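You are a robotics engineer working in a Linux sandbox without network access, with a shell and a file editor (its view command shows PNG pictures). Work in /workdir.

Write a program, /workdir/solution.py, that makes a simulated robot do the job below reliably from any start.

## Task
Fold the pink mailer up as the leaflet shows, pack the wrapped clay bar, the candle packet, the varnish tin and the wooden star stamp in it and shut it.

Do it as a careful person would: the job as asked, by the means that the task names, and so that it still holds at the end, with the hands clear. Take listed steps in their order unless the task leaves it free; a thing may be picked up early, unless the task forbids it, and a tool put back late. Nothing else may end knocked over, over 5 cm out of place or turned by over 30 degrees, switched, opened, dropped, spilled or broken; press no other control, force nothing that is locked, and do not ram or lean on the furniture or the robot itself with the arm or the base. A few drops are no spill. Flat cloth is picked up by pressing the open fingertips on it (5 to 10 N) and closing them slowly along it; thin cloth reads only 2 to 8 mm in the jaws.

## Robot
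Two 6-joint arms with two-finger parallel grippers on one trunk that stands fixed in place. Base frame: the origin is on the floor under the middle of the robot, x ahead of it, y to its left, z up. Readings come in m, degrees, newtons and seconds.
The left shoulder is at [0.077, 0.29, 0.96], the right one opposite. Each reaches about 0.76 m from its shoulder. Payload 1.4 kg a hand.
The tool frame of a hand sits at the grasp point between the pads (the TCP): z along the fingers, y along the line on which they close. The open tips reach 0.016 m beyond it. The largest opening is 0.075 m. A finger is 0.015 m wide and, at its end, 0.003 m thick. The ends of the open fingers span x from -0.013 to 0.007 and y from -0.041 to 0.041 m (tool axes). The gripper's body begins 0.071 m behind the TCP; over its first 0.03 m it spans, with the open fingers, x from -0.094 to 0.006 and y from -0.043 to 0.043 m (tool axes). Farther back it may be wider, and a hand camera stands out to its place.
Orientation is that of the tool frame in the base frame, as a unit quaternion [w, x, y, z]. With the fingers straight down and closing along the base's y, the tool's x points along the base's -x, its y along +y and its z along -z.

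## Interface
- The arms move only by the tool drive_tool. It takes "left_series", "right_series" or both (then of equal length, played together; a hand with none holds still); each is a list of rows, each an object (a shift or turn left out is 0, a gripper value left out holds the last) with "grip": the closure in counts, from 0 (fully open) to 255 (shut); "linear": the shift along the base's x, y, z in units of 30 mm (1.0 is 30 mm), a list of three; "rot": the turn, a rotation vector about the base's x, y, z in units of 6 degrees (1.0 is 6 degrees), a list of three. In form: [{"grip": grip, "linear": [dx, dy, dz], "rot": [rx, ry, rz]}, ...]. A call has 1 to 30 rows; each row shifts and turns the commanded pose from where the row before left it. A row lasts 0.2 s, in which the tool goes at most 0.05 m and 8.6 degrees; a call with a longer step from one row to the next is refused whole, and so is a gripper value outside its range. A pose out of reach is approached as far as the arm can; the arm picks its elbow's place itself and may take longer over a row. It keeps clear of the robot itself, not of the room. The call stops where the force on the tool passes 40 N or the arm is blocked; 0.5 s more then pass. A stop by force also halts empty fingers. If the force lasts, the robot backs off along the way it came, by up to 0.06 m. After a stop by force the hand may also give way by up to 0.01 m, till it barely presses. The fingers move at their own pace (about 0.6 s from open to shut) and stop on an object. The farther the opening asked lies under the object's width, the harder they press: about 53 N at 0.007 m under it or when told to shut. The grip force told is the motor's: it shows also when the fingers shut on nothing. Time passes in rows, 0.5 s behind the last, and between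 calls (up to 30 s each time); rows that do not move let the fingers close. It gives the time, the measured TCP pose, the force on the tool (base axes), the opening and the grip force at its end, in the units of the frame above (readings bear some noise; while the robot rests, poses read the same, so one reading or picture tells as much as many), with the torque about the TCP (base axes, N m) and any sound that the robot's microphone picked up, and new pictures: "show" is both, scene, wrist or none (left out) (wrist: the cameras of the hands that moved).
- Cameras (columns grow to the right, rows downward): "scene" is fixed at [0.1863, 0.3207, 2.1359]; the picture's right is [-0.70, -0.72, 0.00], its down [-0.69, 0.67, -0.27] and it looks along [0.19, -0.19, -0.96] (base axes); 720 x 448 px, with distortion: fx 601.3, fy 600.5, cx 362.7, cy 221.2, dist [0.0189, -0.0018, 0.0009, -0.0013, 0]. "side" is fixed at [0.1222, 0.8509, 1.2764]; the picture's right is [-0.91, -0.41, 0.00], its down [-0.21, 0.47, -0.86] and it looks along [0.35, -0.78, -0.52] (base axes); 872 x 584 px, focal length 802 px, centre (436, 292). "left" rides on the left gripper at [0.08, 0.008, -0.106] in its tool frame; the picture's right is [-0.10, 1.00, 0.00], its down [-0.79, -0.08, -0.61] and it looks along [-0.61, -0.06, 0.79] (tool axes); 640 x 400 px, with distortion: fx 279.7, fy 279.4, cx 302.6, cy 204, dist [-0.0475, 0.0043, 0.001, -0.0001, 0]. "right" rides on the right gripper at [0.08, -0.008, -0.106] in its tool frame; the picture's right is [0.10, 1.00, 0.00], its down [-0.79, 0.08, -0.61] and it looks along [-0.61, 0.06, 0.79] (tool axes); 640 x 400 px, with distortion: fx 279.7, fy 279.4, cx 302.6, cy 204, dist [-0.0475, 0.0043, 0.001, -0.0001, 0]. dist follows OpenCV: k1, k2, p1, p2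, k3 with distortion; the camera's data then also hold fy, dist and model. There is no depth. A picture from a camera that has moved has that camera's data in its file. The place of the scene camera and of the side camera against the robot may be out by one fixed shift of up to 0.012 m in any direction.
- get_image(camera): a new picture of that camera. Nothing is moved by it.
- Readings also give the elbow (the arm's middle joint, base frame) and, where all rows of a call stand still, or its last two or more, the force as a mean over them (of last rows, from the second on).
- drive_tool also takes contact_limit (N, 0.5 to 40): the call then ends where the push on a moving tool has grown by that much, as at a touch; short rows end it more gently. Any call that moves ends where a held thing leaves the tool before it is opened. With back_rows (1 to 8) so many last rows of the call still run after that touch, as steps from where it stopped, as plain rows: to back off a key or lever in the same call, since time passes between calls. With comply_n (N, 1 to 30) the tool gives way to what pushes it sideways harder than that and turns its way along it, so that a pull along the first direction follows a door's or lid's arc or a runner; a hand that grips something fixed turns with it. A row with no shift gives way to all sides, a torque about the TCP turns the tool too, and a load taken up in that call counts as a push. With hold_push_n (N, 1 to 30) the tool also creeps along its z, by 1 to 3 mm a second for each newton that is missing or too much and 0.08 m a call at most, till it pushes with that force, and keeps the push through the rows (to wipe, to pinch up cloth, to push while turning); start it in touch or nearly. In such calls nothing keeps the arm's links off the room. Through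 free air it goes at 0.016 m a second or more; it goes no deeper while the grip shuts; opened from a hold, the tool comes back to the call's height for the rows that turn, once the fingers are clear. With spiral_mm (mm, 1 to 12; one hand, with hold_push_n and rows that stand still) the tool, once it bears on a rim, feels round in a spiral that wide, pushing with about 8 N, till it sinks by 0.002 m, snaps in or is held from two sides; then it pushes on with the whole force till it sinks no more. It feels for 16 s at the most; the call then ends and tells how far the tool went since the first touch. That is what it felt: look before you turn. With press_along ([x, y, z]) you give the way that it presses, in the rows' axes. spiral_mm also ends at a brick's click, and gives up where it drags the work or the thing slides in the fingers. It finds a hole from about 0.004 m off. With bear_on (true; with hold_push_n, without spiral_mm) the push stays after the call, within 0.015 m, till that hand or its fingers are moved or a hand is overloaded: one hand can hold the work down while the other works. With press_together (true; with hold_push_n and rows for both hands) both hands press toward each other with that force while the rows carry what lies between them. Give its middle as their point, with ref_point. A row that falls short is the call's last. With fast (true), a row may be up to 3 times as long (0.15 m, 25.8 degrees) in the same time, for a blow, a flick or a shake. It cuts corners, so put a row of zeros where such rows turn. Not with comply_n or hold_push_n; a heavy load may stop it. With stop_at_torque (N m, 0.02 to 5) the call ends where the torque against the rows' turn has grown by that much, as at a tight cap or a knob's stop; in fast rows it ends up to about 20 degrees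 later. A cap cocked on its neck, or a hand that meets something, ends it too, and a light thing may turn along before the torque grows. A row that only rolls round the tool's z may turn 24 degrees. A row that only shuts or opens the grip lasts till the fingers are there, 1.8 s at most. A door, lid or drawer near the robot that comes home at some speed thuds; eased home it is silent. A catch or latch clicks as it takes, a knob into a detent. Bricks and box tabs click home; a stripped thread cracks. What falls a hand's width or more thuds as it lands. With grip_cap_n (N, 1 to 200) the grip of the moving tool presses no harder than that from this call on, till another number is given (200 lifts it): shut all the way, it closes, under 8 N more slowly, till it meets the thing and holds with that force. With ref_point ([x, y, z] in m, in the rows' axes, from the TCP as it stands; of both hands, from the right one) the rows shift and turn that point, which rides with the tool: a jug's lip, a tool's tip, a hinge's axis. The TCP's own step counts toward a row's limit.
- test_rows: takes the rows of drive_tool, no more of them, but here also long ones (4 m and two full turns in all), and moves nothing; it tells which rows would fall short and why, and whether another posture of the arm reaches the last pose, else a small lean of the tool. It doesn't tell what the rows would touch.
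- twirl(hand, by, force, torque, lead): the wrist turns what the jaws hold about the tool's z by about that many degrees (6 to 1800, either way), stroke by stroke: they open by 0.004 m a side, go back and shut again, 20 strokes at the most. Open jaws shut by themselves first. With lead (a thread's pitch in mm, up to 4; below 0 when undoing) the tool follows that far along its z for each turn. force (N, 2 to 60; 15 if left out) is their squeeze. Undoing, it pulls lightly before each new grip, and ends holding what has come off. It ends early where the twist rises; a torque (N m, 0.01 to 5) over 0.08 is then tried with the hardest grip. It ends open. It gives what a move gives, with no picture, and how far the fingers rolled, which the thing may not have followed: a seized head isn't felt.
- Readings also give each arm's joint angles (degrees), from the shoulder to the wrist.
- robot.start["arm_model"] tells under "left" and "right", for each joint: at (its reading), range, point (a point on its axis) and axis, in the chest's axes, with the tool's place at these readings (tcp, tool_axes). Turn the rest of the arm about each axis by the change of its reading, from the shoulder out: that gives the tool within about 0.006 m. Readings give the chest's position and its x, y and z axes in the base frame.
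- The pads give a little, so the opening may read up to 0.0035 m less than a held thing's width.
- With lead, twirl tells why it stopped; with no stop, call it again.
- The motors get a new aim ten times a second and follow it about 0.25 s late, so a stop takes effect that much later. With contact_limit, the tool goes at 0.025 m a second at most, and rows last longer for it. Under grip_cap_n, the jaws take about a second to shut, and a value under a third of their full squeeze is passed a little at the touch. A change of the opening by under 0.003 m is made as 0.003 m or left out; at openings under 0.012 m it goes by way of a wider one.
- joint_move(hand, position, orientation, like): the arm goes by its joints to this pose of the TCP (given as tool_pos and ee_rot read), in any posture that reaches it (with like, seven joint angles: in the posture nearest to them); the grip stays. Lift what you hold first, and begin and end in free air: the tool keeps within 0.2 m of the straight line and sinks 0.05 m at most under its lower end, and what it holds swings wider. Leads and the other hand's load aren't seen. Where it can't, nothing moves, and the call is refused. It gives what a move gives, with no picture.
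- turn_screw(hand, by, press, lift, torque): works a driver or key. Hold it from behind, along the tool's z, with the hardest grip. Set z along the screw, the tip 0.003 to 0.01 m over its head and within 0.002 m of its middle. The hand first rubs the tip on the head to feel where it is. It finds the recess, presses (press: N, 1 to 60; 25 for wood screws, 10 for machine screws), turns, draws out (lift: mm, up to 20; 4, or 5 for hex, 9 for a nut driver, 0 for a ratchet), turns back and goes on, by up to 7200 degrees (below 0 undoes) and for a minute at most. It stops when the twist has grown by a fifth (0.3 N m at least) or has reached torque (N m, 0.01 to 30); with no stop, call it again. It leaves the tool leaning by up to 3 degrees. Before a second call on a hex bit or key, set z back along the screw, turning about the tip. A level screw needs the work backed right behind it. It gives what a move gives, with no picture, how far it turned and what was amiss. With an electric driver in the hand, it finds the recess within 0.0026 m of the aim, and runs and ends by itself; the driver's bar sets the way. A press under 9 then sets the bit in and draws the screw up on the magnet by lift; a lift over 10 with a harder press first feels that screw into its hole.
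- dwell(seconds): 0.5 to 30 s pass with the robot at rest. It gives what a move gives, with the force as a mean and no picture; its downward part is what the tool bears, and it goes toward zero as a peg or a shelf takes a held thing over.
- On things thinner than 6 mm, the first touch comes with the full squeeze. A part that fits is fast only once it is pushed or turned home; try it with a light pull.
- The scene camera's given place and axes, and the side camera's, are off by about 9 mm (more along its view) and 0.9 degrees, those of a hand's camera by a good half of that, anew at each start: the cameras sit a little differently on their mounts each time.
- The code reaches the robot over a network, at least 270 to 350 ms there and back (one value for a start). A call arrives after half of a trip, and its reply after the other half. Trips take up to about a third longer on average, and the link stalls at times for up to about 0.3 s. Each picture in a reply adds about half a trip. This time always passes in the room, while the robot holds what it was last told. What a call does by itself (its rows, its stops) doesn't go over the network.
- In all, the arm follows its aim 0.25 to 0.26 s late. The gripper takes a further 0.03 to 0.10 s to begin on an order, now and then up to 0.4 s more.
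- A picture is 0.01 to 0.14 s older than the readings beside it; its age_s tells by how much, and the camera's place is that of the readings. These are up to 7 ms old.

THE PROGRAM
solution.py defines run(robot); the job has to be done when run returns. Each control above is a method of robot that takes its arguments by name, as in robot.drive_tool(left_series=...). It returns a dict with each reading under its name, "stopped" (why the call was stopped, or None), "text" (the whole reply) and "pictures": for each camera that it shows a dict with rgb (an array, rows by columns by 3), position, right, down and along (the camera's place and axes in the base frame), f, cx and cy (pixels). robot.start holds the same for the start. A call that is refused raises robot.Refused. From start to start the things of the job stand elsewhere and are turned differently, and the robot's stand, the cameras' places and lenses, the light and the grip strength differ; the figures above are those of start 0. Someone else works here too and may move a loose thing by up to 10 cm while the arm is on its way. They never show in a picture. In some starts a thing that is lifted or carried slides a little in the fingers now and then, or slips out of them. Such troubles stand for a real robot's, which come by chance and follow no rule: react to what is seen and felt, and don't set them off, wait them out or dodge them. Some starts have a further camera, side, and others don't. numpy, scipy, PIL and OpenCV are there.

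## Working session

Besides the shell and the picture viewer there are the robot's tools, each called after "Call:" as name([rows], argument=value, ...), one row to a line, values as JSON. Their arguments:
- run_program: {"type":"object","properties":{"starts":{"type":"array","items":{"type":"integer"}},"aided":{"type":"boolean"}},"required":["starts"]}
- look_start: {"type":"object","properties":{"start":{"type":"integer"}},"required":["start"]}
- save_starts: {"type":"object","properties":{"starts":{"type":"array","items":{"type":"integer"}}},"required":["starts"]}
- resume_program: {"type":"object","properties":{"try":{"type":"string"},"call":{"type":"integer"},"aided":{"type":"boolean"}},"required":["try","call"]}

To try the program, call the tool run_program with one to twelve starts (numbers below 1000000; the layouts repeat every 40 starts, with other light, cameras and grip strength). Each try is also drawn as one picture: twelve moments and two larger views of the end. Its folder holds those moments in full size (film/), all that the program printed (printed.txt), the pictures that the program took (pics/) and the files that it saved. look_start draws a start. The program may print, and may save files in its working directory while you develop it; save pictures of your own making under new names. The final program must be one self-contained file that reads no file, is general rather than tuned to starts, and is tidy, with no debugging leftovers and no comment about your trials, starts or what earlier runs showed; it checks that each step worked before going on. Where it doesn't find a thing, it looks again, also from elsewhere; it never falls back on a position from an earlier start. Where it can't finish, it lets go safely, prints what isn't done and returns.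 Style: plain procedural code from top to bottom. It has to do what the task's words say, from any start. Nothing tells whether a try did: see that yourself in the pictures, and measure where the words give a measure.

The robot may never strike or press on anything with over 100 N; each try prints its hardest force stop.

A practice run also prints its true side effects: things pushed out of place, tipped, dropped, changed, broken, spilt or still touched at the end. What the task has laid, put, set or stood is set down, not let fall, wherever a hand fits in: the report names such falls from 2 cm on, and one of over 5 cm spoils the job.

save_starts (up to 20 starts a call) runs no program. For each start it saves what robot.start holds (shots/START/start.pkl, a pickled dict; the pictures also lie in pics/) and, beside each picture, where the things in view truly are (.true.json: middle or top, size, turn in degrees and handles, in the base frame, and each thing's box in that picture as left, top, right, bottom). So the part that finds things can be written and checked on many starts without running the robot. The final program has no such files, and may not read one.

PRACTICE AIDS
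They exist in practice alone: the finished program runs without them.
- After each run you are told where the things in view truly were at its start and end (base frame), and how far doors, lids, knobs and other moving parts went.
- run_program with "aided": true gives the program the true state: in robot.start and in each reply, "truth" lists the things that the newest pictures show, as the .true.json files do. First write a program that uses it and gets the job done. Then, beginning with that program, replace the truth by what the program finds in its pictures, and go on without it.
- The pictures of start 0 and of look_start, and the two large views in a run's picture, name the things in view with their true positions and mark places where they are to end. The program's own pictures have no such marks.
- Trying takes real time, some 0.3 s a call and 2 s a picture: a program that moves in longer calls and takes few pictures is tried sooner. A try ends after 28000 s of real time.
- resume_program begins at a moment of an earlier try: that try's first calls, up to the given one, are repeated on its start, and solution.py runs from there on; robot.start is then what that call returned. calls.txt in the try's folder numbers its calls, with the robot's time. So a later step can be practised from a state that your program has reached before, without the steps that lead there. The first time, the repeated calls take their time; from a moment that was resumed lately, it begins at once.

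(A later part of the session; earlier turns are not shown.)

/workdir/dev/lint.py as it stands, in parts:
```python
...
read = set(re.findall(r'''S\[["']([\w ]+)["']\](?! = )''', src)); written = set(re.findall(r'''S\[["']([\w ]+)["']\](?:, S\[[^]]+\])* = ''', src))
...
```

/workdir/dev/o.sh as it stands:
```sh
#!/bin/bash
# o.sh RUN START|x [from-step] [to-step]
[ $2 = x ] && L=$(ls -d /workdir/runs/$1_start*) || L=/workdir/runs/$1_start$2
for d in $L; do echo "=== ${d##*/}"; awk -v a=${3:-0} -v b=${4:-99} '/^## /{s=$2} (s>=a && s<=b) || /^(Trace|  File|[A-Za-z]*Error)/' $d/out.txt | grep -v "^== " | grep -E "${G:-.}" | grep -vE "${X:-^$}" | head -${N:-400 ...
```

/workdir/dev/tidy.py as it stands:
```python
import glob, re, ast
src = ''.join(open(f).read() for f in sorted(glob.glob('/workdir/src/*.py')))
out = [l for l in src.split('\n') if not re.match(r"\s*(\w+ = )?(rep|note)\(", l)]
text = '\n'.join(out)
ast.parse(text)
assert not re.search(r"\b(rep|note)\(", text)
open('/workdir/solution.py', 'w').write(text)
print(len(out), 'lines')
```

Call:
run_program(starts=[260,300,307,272,283,266], aided=true)

```text
start 260: the program ran to its end; ended at 530 s after 267 calls; force stops 1, the hardest at 40 N; side effects: none; picture: runs/105_start260/film.png
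truly, at the start (base frame, m): pink mailer middle [0.416, -0.089, 0.741], turned -99.0 degrees; wrapped clay bar middle [0.344, 0.26, 0.749], turned -151.0 degrees; pink mailer inside top [0.42, -0.09, 0.743], turned -99.0 degrees; candle packet middle [0.558, 0.123, 0.749], turned -131.0 degrees; varnish tin middle [0.432, -0.368, 0.749], turned -175.0 degrees; wooden star stamp middle [0.506, -0.332, 0.749], turned 168.0 degrees; pink mailer right inner wall middle [0.387, -0.275, 0.741], turned to 0.0 degrees (shut 90.0, open 0.0); pink mailer right wall top middle [0.392, -0.243, 0.741], turned to 0.0 degrees (shut 90.0, open 0.0); pink mailer left front ear middle [0.351, 0.038, 0.741], turned to -0.0 degrees (shut 90.0, open 0.0); pink mailer right outer wall middle [0.397, -0.21, 0.741], turned to -0.0 degrees (shut 90.0, open 0.0); pink mailer right front ear middle [0.315, -0.189, 0.741], turned to -0.0 degrees (shut 90.0, open 0.0); pink mailer left inner wall middle [0.446, 0.097, 0.741], turned to 0.0 degrees (shut 90.0, open 0.0); pink mailer left wall top middle [0.441, 0.065, 0.741], turned to 0.0 degrees (shut 90.0, open 0.0); pink mailer right back ear middle [0.482, -0.216, 0.741], turned to 0.0 degrees (shut 90.0, open 0.0); pink mailer left outer wall middle [0.436, 0.033, 0.741], turned to -0.0 degrees (shut 90.0, open 0.0); pink mailer front wall middle [0.332, -0.076, 0.741], turned to 0.0 degrees (shut 90.0, open 0.0)
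truly, at the end (base frame, m): pink mailer middle [0.461, 0.074, 0.742], turned -174.0 degrees; wrapped clay bar middle [0.415, 0.388, 0.749], turned -121.0 degrees; pink mailer inside top [0.462, 0.07, 0.743], turned -174.0 degrees; candle packet middle [0.531, 0.364, 0.749], turned -126.0 degrees; varnish tin middle [0.419, -0.397, 0.749], turned -133.0 degrees; wooden star stamp middle [0.517, -0.357, 0.749], turned -142.0 degrees; pink mailer right front ear middle [0.341, 0.128, 0.768], turned to -5.8 degrees (shut 90.0, open 0.0); pink mailer front wall middle [0.455, 0.137, 0.77], turned to 76.6 degrees (shut 90.0, open 0.0); pink mailer right outer wall middle [0.339, 0.062, 0.742], turned to 0.1 degrees (shut 90.0, open 0.0); pink mailer right wall top middle [0.306, 0.059, 0.742], turned to 0.1 degrees (shut 90.0, open 0.0); pink mailer right lid wing middle [0.37, -0.052, 0.836], turned to 0.1 degrees (shut 90.0, open 0.0); pink mailer right back ear middle [0.354, -0.003, 0.768], turned to -0.8 degrees (shut 90.0, open 0.0); pink mailer back wall middle [0.468, 0.008, 0.769], turned to 70.2 degrees (shut 90.0, open 0.0); pink mailer lid middle [0.473, -0.041, 0.835], turned to -25.8 degrees (shut 90.0, open 0.0); pink mailer right inner wall middle [0.274, 0.055, 0.742], turned to 0.1 degrees (shut 90.0, open 0.0); pink mailer left front ear middle [0.569, 0.151, 0.768], turned to -5.8 degrees (shut 90.0, open 0.0)
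truly, parts that move: pink mailer right inner wall turns from 90 (shut) to 0 (open) degrees: 0 at the start, 0 to 0.1 on the way, 0.1 at the end; pink mailer right wall top turns from 90 (shut) to 0 (open) degrees: 0 at the start, 0 to 0.1 on the way, 0.1 at the end; pink mailer left front ear turns from 90 (shut) to 0 (open) degrees: -0 at the start, -18.6 to 0.1 on the way, -5.8 at the end; pink mailer right outer wall turns from 90 (shut) to 0 (open) degrees: -0 at the start, -0 to 0.9 on the way, 0.1 at the end; pink mailer right front ear turns from 90 (shut) to 0 (open) degrees: -0 at the start, -18.6 to 0.2 on the way, -5.8 at the end; pink mailer left inner wall turns from 90 (shut) to 0 (open) degrees: 0 at the start, 0 to 0 on the way, 0 at the end; pink mailer left wall top turns from 90 (shut) to 0 (open) degrees: 0 at the start, 0 to 0 on the way, 0 at the end; pink mailer right back ear turns from 90 (shut) to 0 (open) degrees: 0 at the start, -0.8 to 0.1 on the way, -0.8 at the end

start 300: the program ran to its end; ended at 570 s after 287 calls; force stops 0; side effects: none; picture: runs/105_start300/film.png
truly, at the start (base frame, m): pink mailer middle [0.416, -0.089, 0.741], turned -99.0 degrees; wrapped clay bar middle [0.344, 0.26, 0.749], turned -151.0 degrees; pink mailer inside top [0.42, -0.09, 0.743], turned -99.0 degrees; candle packet middle [0.558, 0.123, 0.749], turned -131.0 degrees; varnish tin middle [0.432, -0.368, 0.749], turned -175.0 degrees; wooden star stamp middle [0.506, -0.332, 0.749], turned 168.0 degrees; pink mailer left front ear middle [0.351, 0.038, 0.741], turned to -0.0 degrees (shut 90.0, open 0.0); pink mailer front wall middle [0.332, -0.076, 0.741], turned to 0.0 degrees (shut 90.0, open 0.0);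 pink mailer left outer wall middle [0.436, 0.033, 0.741], turned to -0.0 degrees (shut 90.0, open 0.0); pink mailer left wall top middle [0.441, 0.065, 0.741], turned to 0.0 degrees (shut 90.0, open 0.0); pink mailer left inner wall middle [0.446, 0.097, 0.741], turned to 0.0 degrees (shut 90.0, open 0.0); pink mailer right inner wall middle [0.387, -0.275, 0.741], turned to 0.0 degrees (shut 90.0, open 0.0); pink mailer left back ear middle [0.518, 0.011, 0.741], turned to 0.0 degrees (shut 90.0, open 0.0); pink mailer right front ear middle [0.315, -0.189, 0.741], turned to -0.0 degrees (shut 90.0, open 0.0); pink mailer right wall top middle [0.392, -0.243, 0.741], turned to 0.0 degrees (shut 90.0, open 0.0); pink mailer back wall middle [0.502, -0.102, 0.741], turned to -0.0 degrees (shut 90.0, open 0.0)
truly, at the end (base frame, m): pink mailer middle [0.467, 0.076, 0.742], turned -175.0 degrees; wrapped clay bar middle [0.413, 0.386, 0.749], turned -121.0 degrees; pink mailer inside top [0.467, 0.072, 0.743], turned -175.0 degrees; candle packet middle [0.531, 0.366, 0.749], turned -37.0 degrees; varnish tin middle [0.419, -0.395, 0.749], turned -130.0 degrees; wooden star stamp middle [0.516, -0.354, 0.749], turned -142.0 degrees; pink mailer right front ear middle [0.347, 0.131, 0.769], turned to -5.3 degrees (shut 90.0, open 0.0); pink mailer front wall middle [0.462, 0.138, 0.77], turned to 78.1 degrees (shut 90.0, open 0.0); pink mailer right outer wall middle [0.344, 0.066, 0.742], turned to 0.6 degrees (shut 90.0, open 0.0); pink mailer right wall top middle [0.312, 0.063, 0.742], turned to 0.2 degrees (shut 90.0, open 0.0); pink mailer right lid wing middle [0.373, -0.049, 0.836], turned to 0.1 degrees (shut 90.0, open 0.0); pink mailer right back ear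 middle [0.358, 0.0, 0.768], turned to -0.7 degrees (shut 90.0, open 0.0); pink mailer right inner wall middle [0.279, 0.061, 0.743], turned to 0.2 degrees (shut 90.0, open 0.0); pink mailer back wall middle [0.472, 0.009, 0.769], turned to 69.5 degrees (shut 90.0, open 0.0); pink mailer lid middle [0.476, -0.04, 0.835], turned to -24.8 degrees (shut 90.0, open 0.0); pink mailer left front ear middle [0.576, 0.149, 0.769], turned to -5.3 degrees (shut 90.0, open 0.0)
truly, parts that move: pink mailer left front ear turns from 90 (shut) to 0 (open) degrees: -0 at the start, -17.9 to 0.3 on the way, -5.3 at the end; pink mailer front wall turns from 90 (shut) to 0 (open) degrees: 0 at the start, -0.2 to 143.1 on the way, 78.1 at the end; pink mailer left outer wall turns from 90 (shut) to 0 (open) degrees: -0 at the start, -0 to 1.7 on the way, -0 at the end; pink mailer left wall top turns from 90 (shut) to 0 (open) degrees: 0 at the start, 0 to 0 on the way, 0 at the end; pink mailer left inner wall turns from 90 (shut) to 0 (open) degrees: 0 at the start, 0 to 0 on the way, 0 at the end; pink mailer right inner wall turns from 90 (shut) to 0 (open) degrees: 0 at the start, 0 to 0.2 on the way, 0.2 at the end; pink mailer left back ear turns from 90 (shut) to 0 (open) degrees: 0 at the start, 0 to 0.1 on the way, 0.1 at the end; pink mailer right front ear turns from 90 (shut) to 0 (open) degrees: -0 at the start, -17.9 to 0.2 on the way, -5.3 at the end

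start 307: the program ran to its end; ended at 451 s after 219 calls; force stops 0; side effects: none; picture: runs/105_start307/film.png
truly, at the start (base frame, m): pink mailer middle [0.395, -0.177, 0.741], turned -56.0 degrees; wrapped clay bar middle [0.448, 0.209, 0.749], turned -82.0 degrees; pink mailer inside top [0.399, -0.174, 0.743], turned -56.0 degrees; candle packet middle [0.365, 0.207, 0.749], turned 179.0 degrees; varnish tin middle [0.542, -0.438, 0.749], turned 87.0 degrees; wooden star stamp middle [0.317, -0.491, 0.749], turned -43.0 degrees; pink mailer left inner wall middle [0.29, -0.021, 0.741], turned to 0.0 degrees (shut 90.0, open 0.0); pink mailer left wall top middle [0.308, -0.047, 0.741], turned to 0.0 degrees (shut 90.0, open 0.0); pink mailer right front ear middle [0.39, -0.319, 0.741], turned to -0.0 degrees (shut 90.0, open 0.0); pink mailer left outer wall middle [0.326, -0.075, 0.741], turned to -0.0 degrees (shut 90.0, open 0.0); pink mailer front wall middle [0.324, -0.225, 0.741], turned to 0.0 degrees (shut 90.0, open 0.0); pink mailer left front ear middle [0.261, -0.129, 0.741], turned to -0.0 degrees (shut 90.0, open 0.0); pink mailer left back ear middle [0.401, -0.034, 0.741], turned to 0.0 degrees (shut 90.0, open 0.0); pink mailer right outer wall middle [0.464, -0.278, 0.741], turned to -0.0 degrees (shut 90.0, open 0.0); pink mailer right wall top middle [0.483, -0.306, 0.741], turned to 0.0 degrees (shut 90.0, open 0.0); pink mailer right inner wall middle [0.501, -0.332, 0.741], turned to 0.0 degrees (shut 90.0, open 0.0)
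truly, at the end (base frame, m): pink mailer middle [0.46, -0.071, 0.742], turned -3.0 degrees; wrapped clay bar middle [0.423, 0.391, 0.749], turned 58.0 degrees; pink mailer inside top [0.461, -0.067, 0.743], turned -3.0 degrees; candle packet middle [0.321, 0.37, 0.749], turned -121.0 degrees; varnish tin middle [0.542, -0.438, 0.749], turned 87.0 degrees; wooden star stamp middle [0.317, -0.491, 0.749], turned -43.0 degrees; pink mailer left front ear middle [0.342, -0.128, 0.769], turned to -5.2 degrees (shut 90.0, open 0.0); pink mailer front wall middle [0.457, -0.133, 0.77], turned to 78.4 degrees (shut 90.0, open 0.0); pink mailer left outer wall middle [0.338, -0.064, 0.741], turned to -0.0 degrees (shut 90.0, open 0.0); pink mailer left lid wing middle [0.364, 0.05, 0.836], turned to 0.1 degrees (shut 90.0, open 0.0); pink mailer left wall top middle [0.305, -0.062, 0.742], turned to 0.3 degrees (shut 90.0, open 0.0); pink mailer left back ear middle [0.35, 0.003, 0.768], turned to -3.7 degrees (shut 90.0, open 0.0); pink mailer back wall middle [0.464, -0.005, 0.77], turned to 71.6 degrees (shut 90.0, open 0.0); pink mailer lid middle [0.467, 0.043, 0.836], turned to -27.3 degrees (shut 90.0, open 0.0); pink mailer left inner wall middle [0.273, -0.06, 0.742], turned to 0.1 degrees (shut 90.0, open 0.0); pink mailer right front ear middle [0.571, -0.142, 0.769], turned to -5.2 degrees (shut 90.0, open 0.0)
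truly, parts that move: pink mailer left inner wall turns from 90 (shut) to 0 (open) degrees: 0 at the start, 0 to 0.1 on the way, 0.1 at the end; pink mailer left wall top turns from 90 (shut) to 0 (open) degrees: 0 at the start, 0 to 0.3 on the way, 0.3 at the end; pink mailer right front ear turns from 90 (shut) to 0 (open) degrees: -0 at the start, -17.9 to 0.2 on the way, -5.2 at the end; pink mailer left outer wall turns from 90 (shut) to 0 (open) degrees: -0 at the start, -0.2 to 0.9 on the way, -0 at the end; pink mailer front wall turns from 90 (shut) to 0 (open) degrees: 0 at the start, -0.5 to 143 on the way, 78.4 at the end; pink mailer left front ear turns from 90 (shut) to 0 (open) degrees: -0 at the start, -17.9 to 0.3 on the way, -5.2 at the end; pink mailer left back ear turns from 90 (shut) to 0 (open) degrees: 0 at the start, -10.1 to 0.1 on the way, -3.7 at the end; pink mailer right outer wall turns from 90 (shut) to 0 (open) degrees: -0 at the start, -0 to 1.1 on the way, 0 at the end

start 272: the program ran to its end; ended at 440 s after 210 calls; force stops 0; side effects: none; picture: runs/105_start272/film.png
truly, at the start (base frame, m): pink mailer middle [0.361, -0.179, 0.741], turned -6.0 degrees; wrapped clay bar middle [0.277, 0.112, 0.749], turned 166.0 degrees; pink mailer inside top [0.361, -0.175, 0.743], turned -6.0 degrees; candle packet middle [0.369, 0.177, 0.749], turned 19.0 degrees; varnish tin middle [0.287, -0.373, 0.749], turned 93.0 degrees; wooden star stamp middle [0.392, -0.37, 0.749], turned -113.0 degrees; pink mailer left lid wing middle [0.277, 0.002, 0.741], turned to 0.0 degrees (shut 90.0, open 0.0); pink mailer lid middle [0.38, -0.01, 0.741], turned to -0.0 degrees (shut 90.0, open 0.0); pink mailer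 left back ear middle [0.256, -0.083, 0.741], turned to 0.0 degrees (shut 90.0, open 0.0); pink mailer tuck flap middle [0.388, 0.07, 0.741], turned to -0.0 degrees (shut 90.0, open 0.0); pink mailer back wall middle [0.37, -0.094, 0.741], turned to -0.0 degrees (shut 90.0, open 0.0); pink mailer left front ear middle [0.237, -0.251, 0.741], turned to -0.0 degrees (shut 90.0, open 0.0); pink mailer front wall middle [0.351, -0.265, 0.741], turned to 0.0 degrees (shut 90.0, open 0.0); pink mailer left outer wall middle [0.239, -0.166, 0.741], turned to -0.0 degrees (shut 90.0, open 0.0); pink mailer left wall top middle [0.206, -0.162, 0.741], turned to 0.0 degrees (shut 90.0, open 0.0); pink mailer right lid wing middle [0.483, -0.021, 0.741], turned to 0.0 degrees (shut 90.0, open 0.0)
truly, at the end (base frame, m): pink mailer middle [0.38, -0.094, 0.741], turned 0.0 degrees; wrapped clay bar middle [0.329, 0.374, 0.749], turned 152.0 degrees; pink mailer inside top [0.38, -0.09, 0.743], turned 0.0 degrees; candle packet middle [0.43, 0.354, 0.749], turned 54.0 degrees; varnish tin middle [0.287, -0.373, 0.749], turned 93.0 degrees; wooden star stamp middle [0.392, -0.37, 0.749], turned -113.0 degrees; pink mailer left front ear middle [0.264, -0.158, 0.769], turned to -4.4 degrees (shut 90.0, open 0.0); pink mailer front wall middle [0.379, -0.157, 0.77], turned to 78.1 degrees (shut 90.0, open 0.0); pink mailer left outer wall middle [0.257, -0.094, 0.742], turned to 0.1 degrees (shut 90.0, open 0.0); pink mailer left lid wing middle [0.276, 0.021, 0.837], turned to 0.0 degrees (shut 90.0, open 0.0); pink mailer left wall top middle [0.224, -0.093, 0.742], turned to 0.2 degrees (shut 90.0, open 0.0); pink mailer left back ear middle [0.265, -0.027, 0.768], turned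 to -2.2 degrees (shut 90.0, open 0.0); pink mailer lid middle [0.38, 0.02, 0.837], turned to -26.3 degrees (shut 90.0, open 0.0); pink mailer back wall middle [0.38, -0.028, 0.77], turned to 71.6 degrees (shut 90.0, open 0.0); pink mailer left inner wall middle [0.191, -0.093, 0.742], turned to 0.0 degrees (shut 90.0, open 0.0); pink mailer right front ear middle [0.494, -0.159, 0.769], turned to -4.4 degrees (shut 90.0, open 0.0)
truly, parts that move: pink mailer left lid wing turns from 90 (shut) to 0 (open) degrees: 0 at the start, 0 to 0 on the way, 0 at the end; pink mailer lid turns from 90 (shut) to 0 (open) degrees: -0 at the start, -62.1 to 20.9 on the way, -26.3 at the end; pink mailer left back ear turns from 90 (shut) to 0 (open) degrees: 0 at the start, -2.2 to 0.1 on the way, -2.2 at the end; pink mailer tuck flap turns from 90 (shut) to 0 (open) degrees: -0 at the start, -4.6 to 3.9 on the way, 1.2 at the end; pink mailer back wall turns from 90 (shut) to 0 (open) degrees: -0 at the start, -0 to 141.8 on the way, 71.6 at the end; pink mailer left front ear turns from 90 (shut) to 0 (open) degrees: -0 at the start, -17.2 to 0.4 on the way, -4.4 at the end; pink mailer front wall turns from 90 (shut) to 0 (open) degrees: 0 at the start, 0 to 142.8 on the way, 78.1 at the end; pink mailer left outer wall turns from 90 (shut) to 0 (open) degrees: -0 at the start, -0 to 0.1 on the way, 0.1 at the end

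start 283: the program ran to its end; ended at 463 s after 222 calls; force stops 0; side effects: none; picture: runs/105_start283/film.png
truly, at the start (base frame, m): pink mailer middle [0.378, -0.062, 0.741], turned -104.0 degrees; wrapped clay bar middle [0.477, 0.336, 0.749], turned 65.0 degrees; pink mailer inside top [0.382, -0.063, 0.743], turned -104.0 degrees; candle packet middle [0.522, 0.149, 0.749], turned -167.0 degrees; varnish tin middle [0.474, -0.356, 0.749], turned 78.0 degrees; wooden star stamp middle [0.252, -0.297, 0.749], turned 94.0 degrees; pink mailer right wall top middle [0.339, -0.213, 0.741], turned to 0.0 degrees (shut 90.0, open 0.0); pink mailer right outer wall middle [0.347, -0.181, 0.741], turned to -0.0 degrees (shut 90.0, open 0.0); pink mailer right inner wall middle [0.331, -0.244, 0.741], turned to 0.0 degrees (shut 90.0, open 0.0); pink mailer right back ear middle [0.431, -0.195, 0.741], turned to 0.0 degrees (shut 90.0, open 0.0); pink mailer right front ear middle [0.267, -0.152, 0.741], turned to -0.0 degrees (shut 90.0, open 0.0); pink mailer right lid wing middle [0.518, -0.205, 0.741], turned to 0.0 degrees (shut 90.0, open 0.0); pink mailer back wall middle [0.461, -0.084, 0.741], turned to -0.0 degrees (shut 90.0, open 0.0); pink mailer front wall middle [0.295, -0.041, 0.741], turned to 0.0 degrees (shut 90.0, open 0.0); pink mailer lid middle [0.543, -0.105, 0.741], turned to -0.0 degrees (shut 90.0, open 0.0); roller hand crank middle [0.394, 0.639, 0.761], turned -82.0 degrees
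truly, at the end (base frame, m): pink mailer middle [0.418, 0.066, 0.742], turned -177.0 degrees; wrapped clay bar middle [0.477, 0.336, 0.749], turned 65.0 degrees; pink mailer inside top [0.418, 0.062, 0.743], turned -177.0 degrees; candle packet middle [0.382, 0.392, 0.749], turned -119.0 degrees; varnish tin middle [0.474, -0.356, 0.749], turned 78.0 degrees; wooden star stamp middle [0.376, -0.383, 0.749], turned -150.0 degrees; pink mailer right front ear middle [0.3, 0.125, 0.769], turned to -7.1 degrees (shut 90.0, open 0.0); pink mailer front wall middle [0.415, 0.127, 0.77], turned to 79.5 degrees (shut 90.0, open 0.0); pink mailer right outer wall middle [0.295, 0.06, 0.742], turned to -0.0 degrees (shut 90.0, open 0.0); pink mailer right lid wing middle [0.32, -0.054, 0.837], turned to 0.0 degrees (shut 90.0, open 0.0); pink mailer right wall top middle [0.262, 0.058, 0.742], turned to 0.3 degrees (shut 90.0, open 0.0); pink mailer right back ear middle [0.306, -0.006, 0.768], turned to -2.9 degrees (shut 90.0, open 0.0); pink mailer back wall middle [0.421, 0.0, 0.77], turned to 71.6 degrees (shut 90.0, open 0.0); pink mailer lid middle [0.423, -0.048, 0.836], turned to -26.4 degrees (shut 90.0, open 0.0); pink mailer right inner wall middle [0.23, 0.057, 0.742], turned to 0.1 degrees (shut 90.0, open 0.0); pink mailer left front ear middle [0.529, 0.136, 0.769], turned to -7.1 degrees (shut 90.0, open 0.0)
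truly, parts that move: pink mailer right wall top turns from 90 (shut) to 0 (open) degrees: 0 at the start, 0 to 0.3 on the way, 0.3 at the end; pink mailer right outer wall turns from 90 (shut) to 0 (open) degrees: -0 at the start, -1.3 to 0.9 on the way, -0 at the end; pink mailer right inner wall turns from 90 (shut) to 0 (open) degrees: 0 at the start, 0 to 0.1 on the way, 0.1 at the end; pink mailer right back ear turns from 90 (shut) to 0 (open) degrees: 0 at the start, -2.9 to 0.1 on the way, -2.9 at the end; pink mailer right front ear turns from 90 (shut) to 0 (open) degrees: -0 at the start, -21.6 to 0.2 on the way, -7.1 at the end; pink mailer right lid wing turns from 90 (shut) to 0 (open) degrees: 0 at the start, 0 to 0.1 on the way, 0 at the end; pink mailer back wall turns from 90 (shut) to 0 (open) degrees: -0 at the start, -0 to 142 on the way, 71.6 at the end; pink mailer front wall turns from 90 (shut) to 0 (open) degrees: 0 at the start, -1.1 to 144.4 on the way, 79.5 at the end

start 266: the program ran to its end; ended at 466 s after 234 calls; force stops 0; side effects: none; picture: runs/105_start266/film.png
truly, at the start (base frame, m): pink mailer middle [0.386, -0.062, 0.741], turned -104.0 degrees; wrapped clay bar middle [0.35, 0.214, 0.749], turned -166.0 degrees; pink mailer inside top [0.39, -0.063, 0.743], turned -104.0 degrees; candle packet middle [0.539, 0.119, 0.749], turned -176.0 degrees; varnish tin middle [0.47, -0.339, 0.749], turned 107.0 degrees; wooden star stamp middle [0.568, -0.314, 0.749], turned 101.0 degrees; pink mailer right inner wall middle [0.341, -0.245, 0.741], turned to 0.0 degrees (shut 90.0, open 0.0); pink mailer left front ear middle [0.332, 0.07, 0.741], turned to -0.0 degrees (shut 90.0, open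 0.0); pink mailer right wall top middle [0.349, -0.213, 0.741], turned to 0.0 degrees (shut 90.0, open 0.0); pink mailer front wall middle [0.303, -0.041, 0.741], turned to 0.0 degrees (shut 90.0, open 0.0); pink mailer right outer wall middle [0.357, -0.181, 0.741], turned to -0.0 degrees (shut 90.0, open 0.0); pink mailer right back ear middle [0.441, -0.194, 0.741], turned to 0.0 degrees (shut 90.0, open 0.0); pink mailer left outer wall middle [0.416, 0.057, 0.741], turned to -0.0 degrees (shut 90.0, open 0.0); pink mailer right front ear middle [0.276, -0.153, 0.741], turned to -0.0 degrees (shut 90.0, open 0.0); pink mailer left wall top middle [0.424, 0.089, 0.741], turned to 0.0 degrees (shut 90.0, open 0.0); pink mailer left inner wall middle [0.432, 0.121, 0.741], turned to 0.0 degrees (shut 90.0, open 0.0)
truly, at the end (base frame, m): pink mailer middle [0.443, 0.069, 0.741], turned -176.0 degrees; wrapped clay bar middle [0.408, 0.387, 0.749], turned -121.0 degrees; pink mailer inside top [0.443, 0.065, 0.743], turned -176.0 degrees; candle packet middle [0.524, 0.366, 0.749], turned -126.0 degrees; varnish tin middle [0.47, -0.339, 0.749], turned 107.0 degrees; wooden star stamp middle [0.391, -0.401, 0.749], turned 117.0 degrees; pink mailer right front ear middle [0.323, 0.124, 0.769], turned to -4.2 degrees (shut 90.0, open 0.0); pink mailer front wall middle [0.438, 0.131, 0.77], turned to 77.8 degrees (shut 90.0, open 0.0); pink mailer right outer wall middle [0.32, 0.059, 0.742], turned to 0.0 degrees (shut 90.0, open 0.0); pink mailer right lid wing middle [0.348, -0.054, 0.836], turned to 0.1 degrees (shut 90.0, open 0.0); pink mailer right wall top middle [0.287, 0.057, 0.742], turned to 0.1 degrees (shut 90.0, open 0.0); pink mailer right back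 ear middle [0.333, -0.007, 0.768], turned to -2.8 degrees (shut 90.0, open 0.0); pink mailer back wall middle [0.448, 0.003, 0.77], turned to 71.2 degrees (shut 90.0, open 0.0); pink mailer lid middle [0.452, -0.046, 0.836], turned to -27.0 degrees (shut 90.0, open 0.0); pink mailer right inner wall middle [0.255, 0.054, 0.742], turned to 0.0 degrees (shut 90.0, open 0.0); pink mailer left front ear middle [0.552, 0.142, 0.769], turned to -4.2 degrees (shut 90.0, open 0.0)
truly, parts that move: pink mailer right inner wall turns from 90 (shut) to 0 (open) degrees: 0 at the start, 0 to 0 on the way, 0 at the end; pink mailer left front ear turns from 90 (shut) to 0 (open) degrees: -0 at the start, -16.9 to 0.1 on the way, -4.2 at the end; pink mailer right wall top turns from 90 (shut) to 0 (open) degrees: 0 at the start, 0 to 0.1 on the way, 0.1 at the end; pink mailer front wall turns from 90 (shut) to 0 (open) degrees: 0 at the start, -0.3 to 142.7 on the way, 77.8 at the end; pink mailer right outer wall turns from 90 (shut) to 0 (open) degrees: -0 at the start, -0.7 to 0.9 on the way, 0 at the end; pink mailer right back ear turns from 90 (shut) to 0 (open) degrees: 0 at the start, -2.8 to 0.2 on the way, -2.8 at the end; pink mailer left outer wall turns from 90 (shut) to 0 (open) degrees: -0 at the start, -0 to 1 on the way, 0.1 at the end; pink mailer right front ear turns from 90 (shut) to 0 (open) degrees: -0 at the start, -16.9 to 0.2 on the way, -4.2 at the end
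```

```bash
cd /workdir && export OMP_NUM_THREADS=1 OPENBLAS_NUM_THREADS=1 && python3 dev/tidy.py && python3 dev/lint.py; cp solution.py tmp/solution_106.py; wc -l solution.py; python3 -c "import ast;ast.parse(open('solution.py').read());print('ok')"; G="Setback|   at|\] back" dev/o.sh 105 x | head -60; ls runs | tail -12
```

```text
2267 lines
unused local None in run
never used: ['run']
keys read, never written: set() written, never read: set()
2266 solution.py
ok
=== 105_start260
[245] back |r [2 24 159] e[2 -14 4] F[0 -5 -3] w2.6 |l [-19 -27 0] e[6 -1 -5] F[0 0 -18] w0.0 | dM[1 1 0] B=101 LID=-3 TK=-8
[258] back |r [10 12 131] e[10 -6 2] F[-3 -1 -22] w2.2 |l [2 -76 12] e[1 -17 -3] F[2 2 -5] w2.2 | dM[-3 21 -2] F=83 B=141 LID=-62 TK=3 LFE=-6 RFE=-6
=== 105_start266
[212] back |r [0 22 159] e[0 -16 3] F[0 -5 -4] w2.6 |l [-20 -26 1] e[6 -1 -4] F[-1 1 -20] w0.0 | dM[1 1 -1] B=106 LID=-8 TK=-7
[225] back |r [10 11 132] e[10 -7 2] F[-1 0 -20] w2.2 |l [3 -76 10] e[3 -17 -5] F[0 3 -9] w2.0 | dM[-7 22 -3] F=83 B=142 LID=-64 LFE=-4 RFE=-4
=== 105_start272
[188] back |l [30 23 157] e[-7 -15 2] F[3 -5 -9] w2.7 |r [24 -28 3] e[-2 -2 -2] F[1 3 -24] w0.0 | dM[-3 1 3] B=107 LID=-11 TK=-4
[201] back |l [29 13 131] e[-8 -5 1] F[2 -1 -21] w2.3 |r [37 -73 12] e[0 -14 -3] F[-2 2 -4] w1.9 | dM[-8 16 2] F=82 B=142 LID=-62 LFE=-4 RFE=-4 RBE=-9
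=== 105_start283
[200] back |r [-8 21 158] e[2 -17 2] F[-1 -5 -5] w2.7 |l [-17 -29 -2] e[9 -3 -7] F[-1 2 -20] w0.0 | dM[1 2 -2] B=106 LID=-9 TK=-6
[213] back |r [-4 9 134] e[6 -9 5] F[-1 0 -20] w2.3 |l [-5 -80 10] e[4 -21 -5] F[-1 4 -11] w2.3 | dM[-4 27 -3] F=85 B=142 LID=-64 LFE=-7 RFE=-7
=== 105_start300
Setback: the jaws have missed the candle packet
 at clear_away:2219>park:1386>pick_up:1326
[265] back |r [3 20 157] e[3 -18 1] F[-3 -6 -9] w2.9 |l [-21 -29 -1] e[5 -4 -5] F[-1 2 -20] w0.0 | dM[4 3 -4] B=107 LID=-10 TK=-5
[278] back |r [9 10 130] e[9 -8 0] F[-4 -1 -24] w2.5 |l [3 -77 9] e[3 -18 -6] F[1 2 -6] w2.2 | dM[4 23 -4] F=83 B=140 LID=-60 LFE=-5 RFE=-5 RBE=-5
=== 105_start307
[197] back |l [-4 19 159] e[-4 -19 3] F[1 -4 -5] w2.8 |r [16 -29 -4] e[-10 -3 -8] F[0 1 -18] w0.0 | dM[-1 3 1] B=106 LID=-8 TK=-8
[210] back |l [-8 9 133] e[-8 -9 4] F[2 0 -21] w2.2 |r [-7 -80 9] e[-7 -21 -6] F[1 3 -8] w2.0 | dM[2 26 2] F=84 B=142 LID=-64 LFE=-5 LBE=-10 RFE=-5
104_start273
104_start278
104_start281
104_start287
104_start289
104_start329
105_start260
105_start266
105_start272
105_start283
105_start300
105_start307
```

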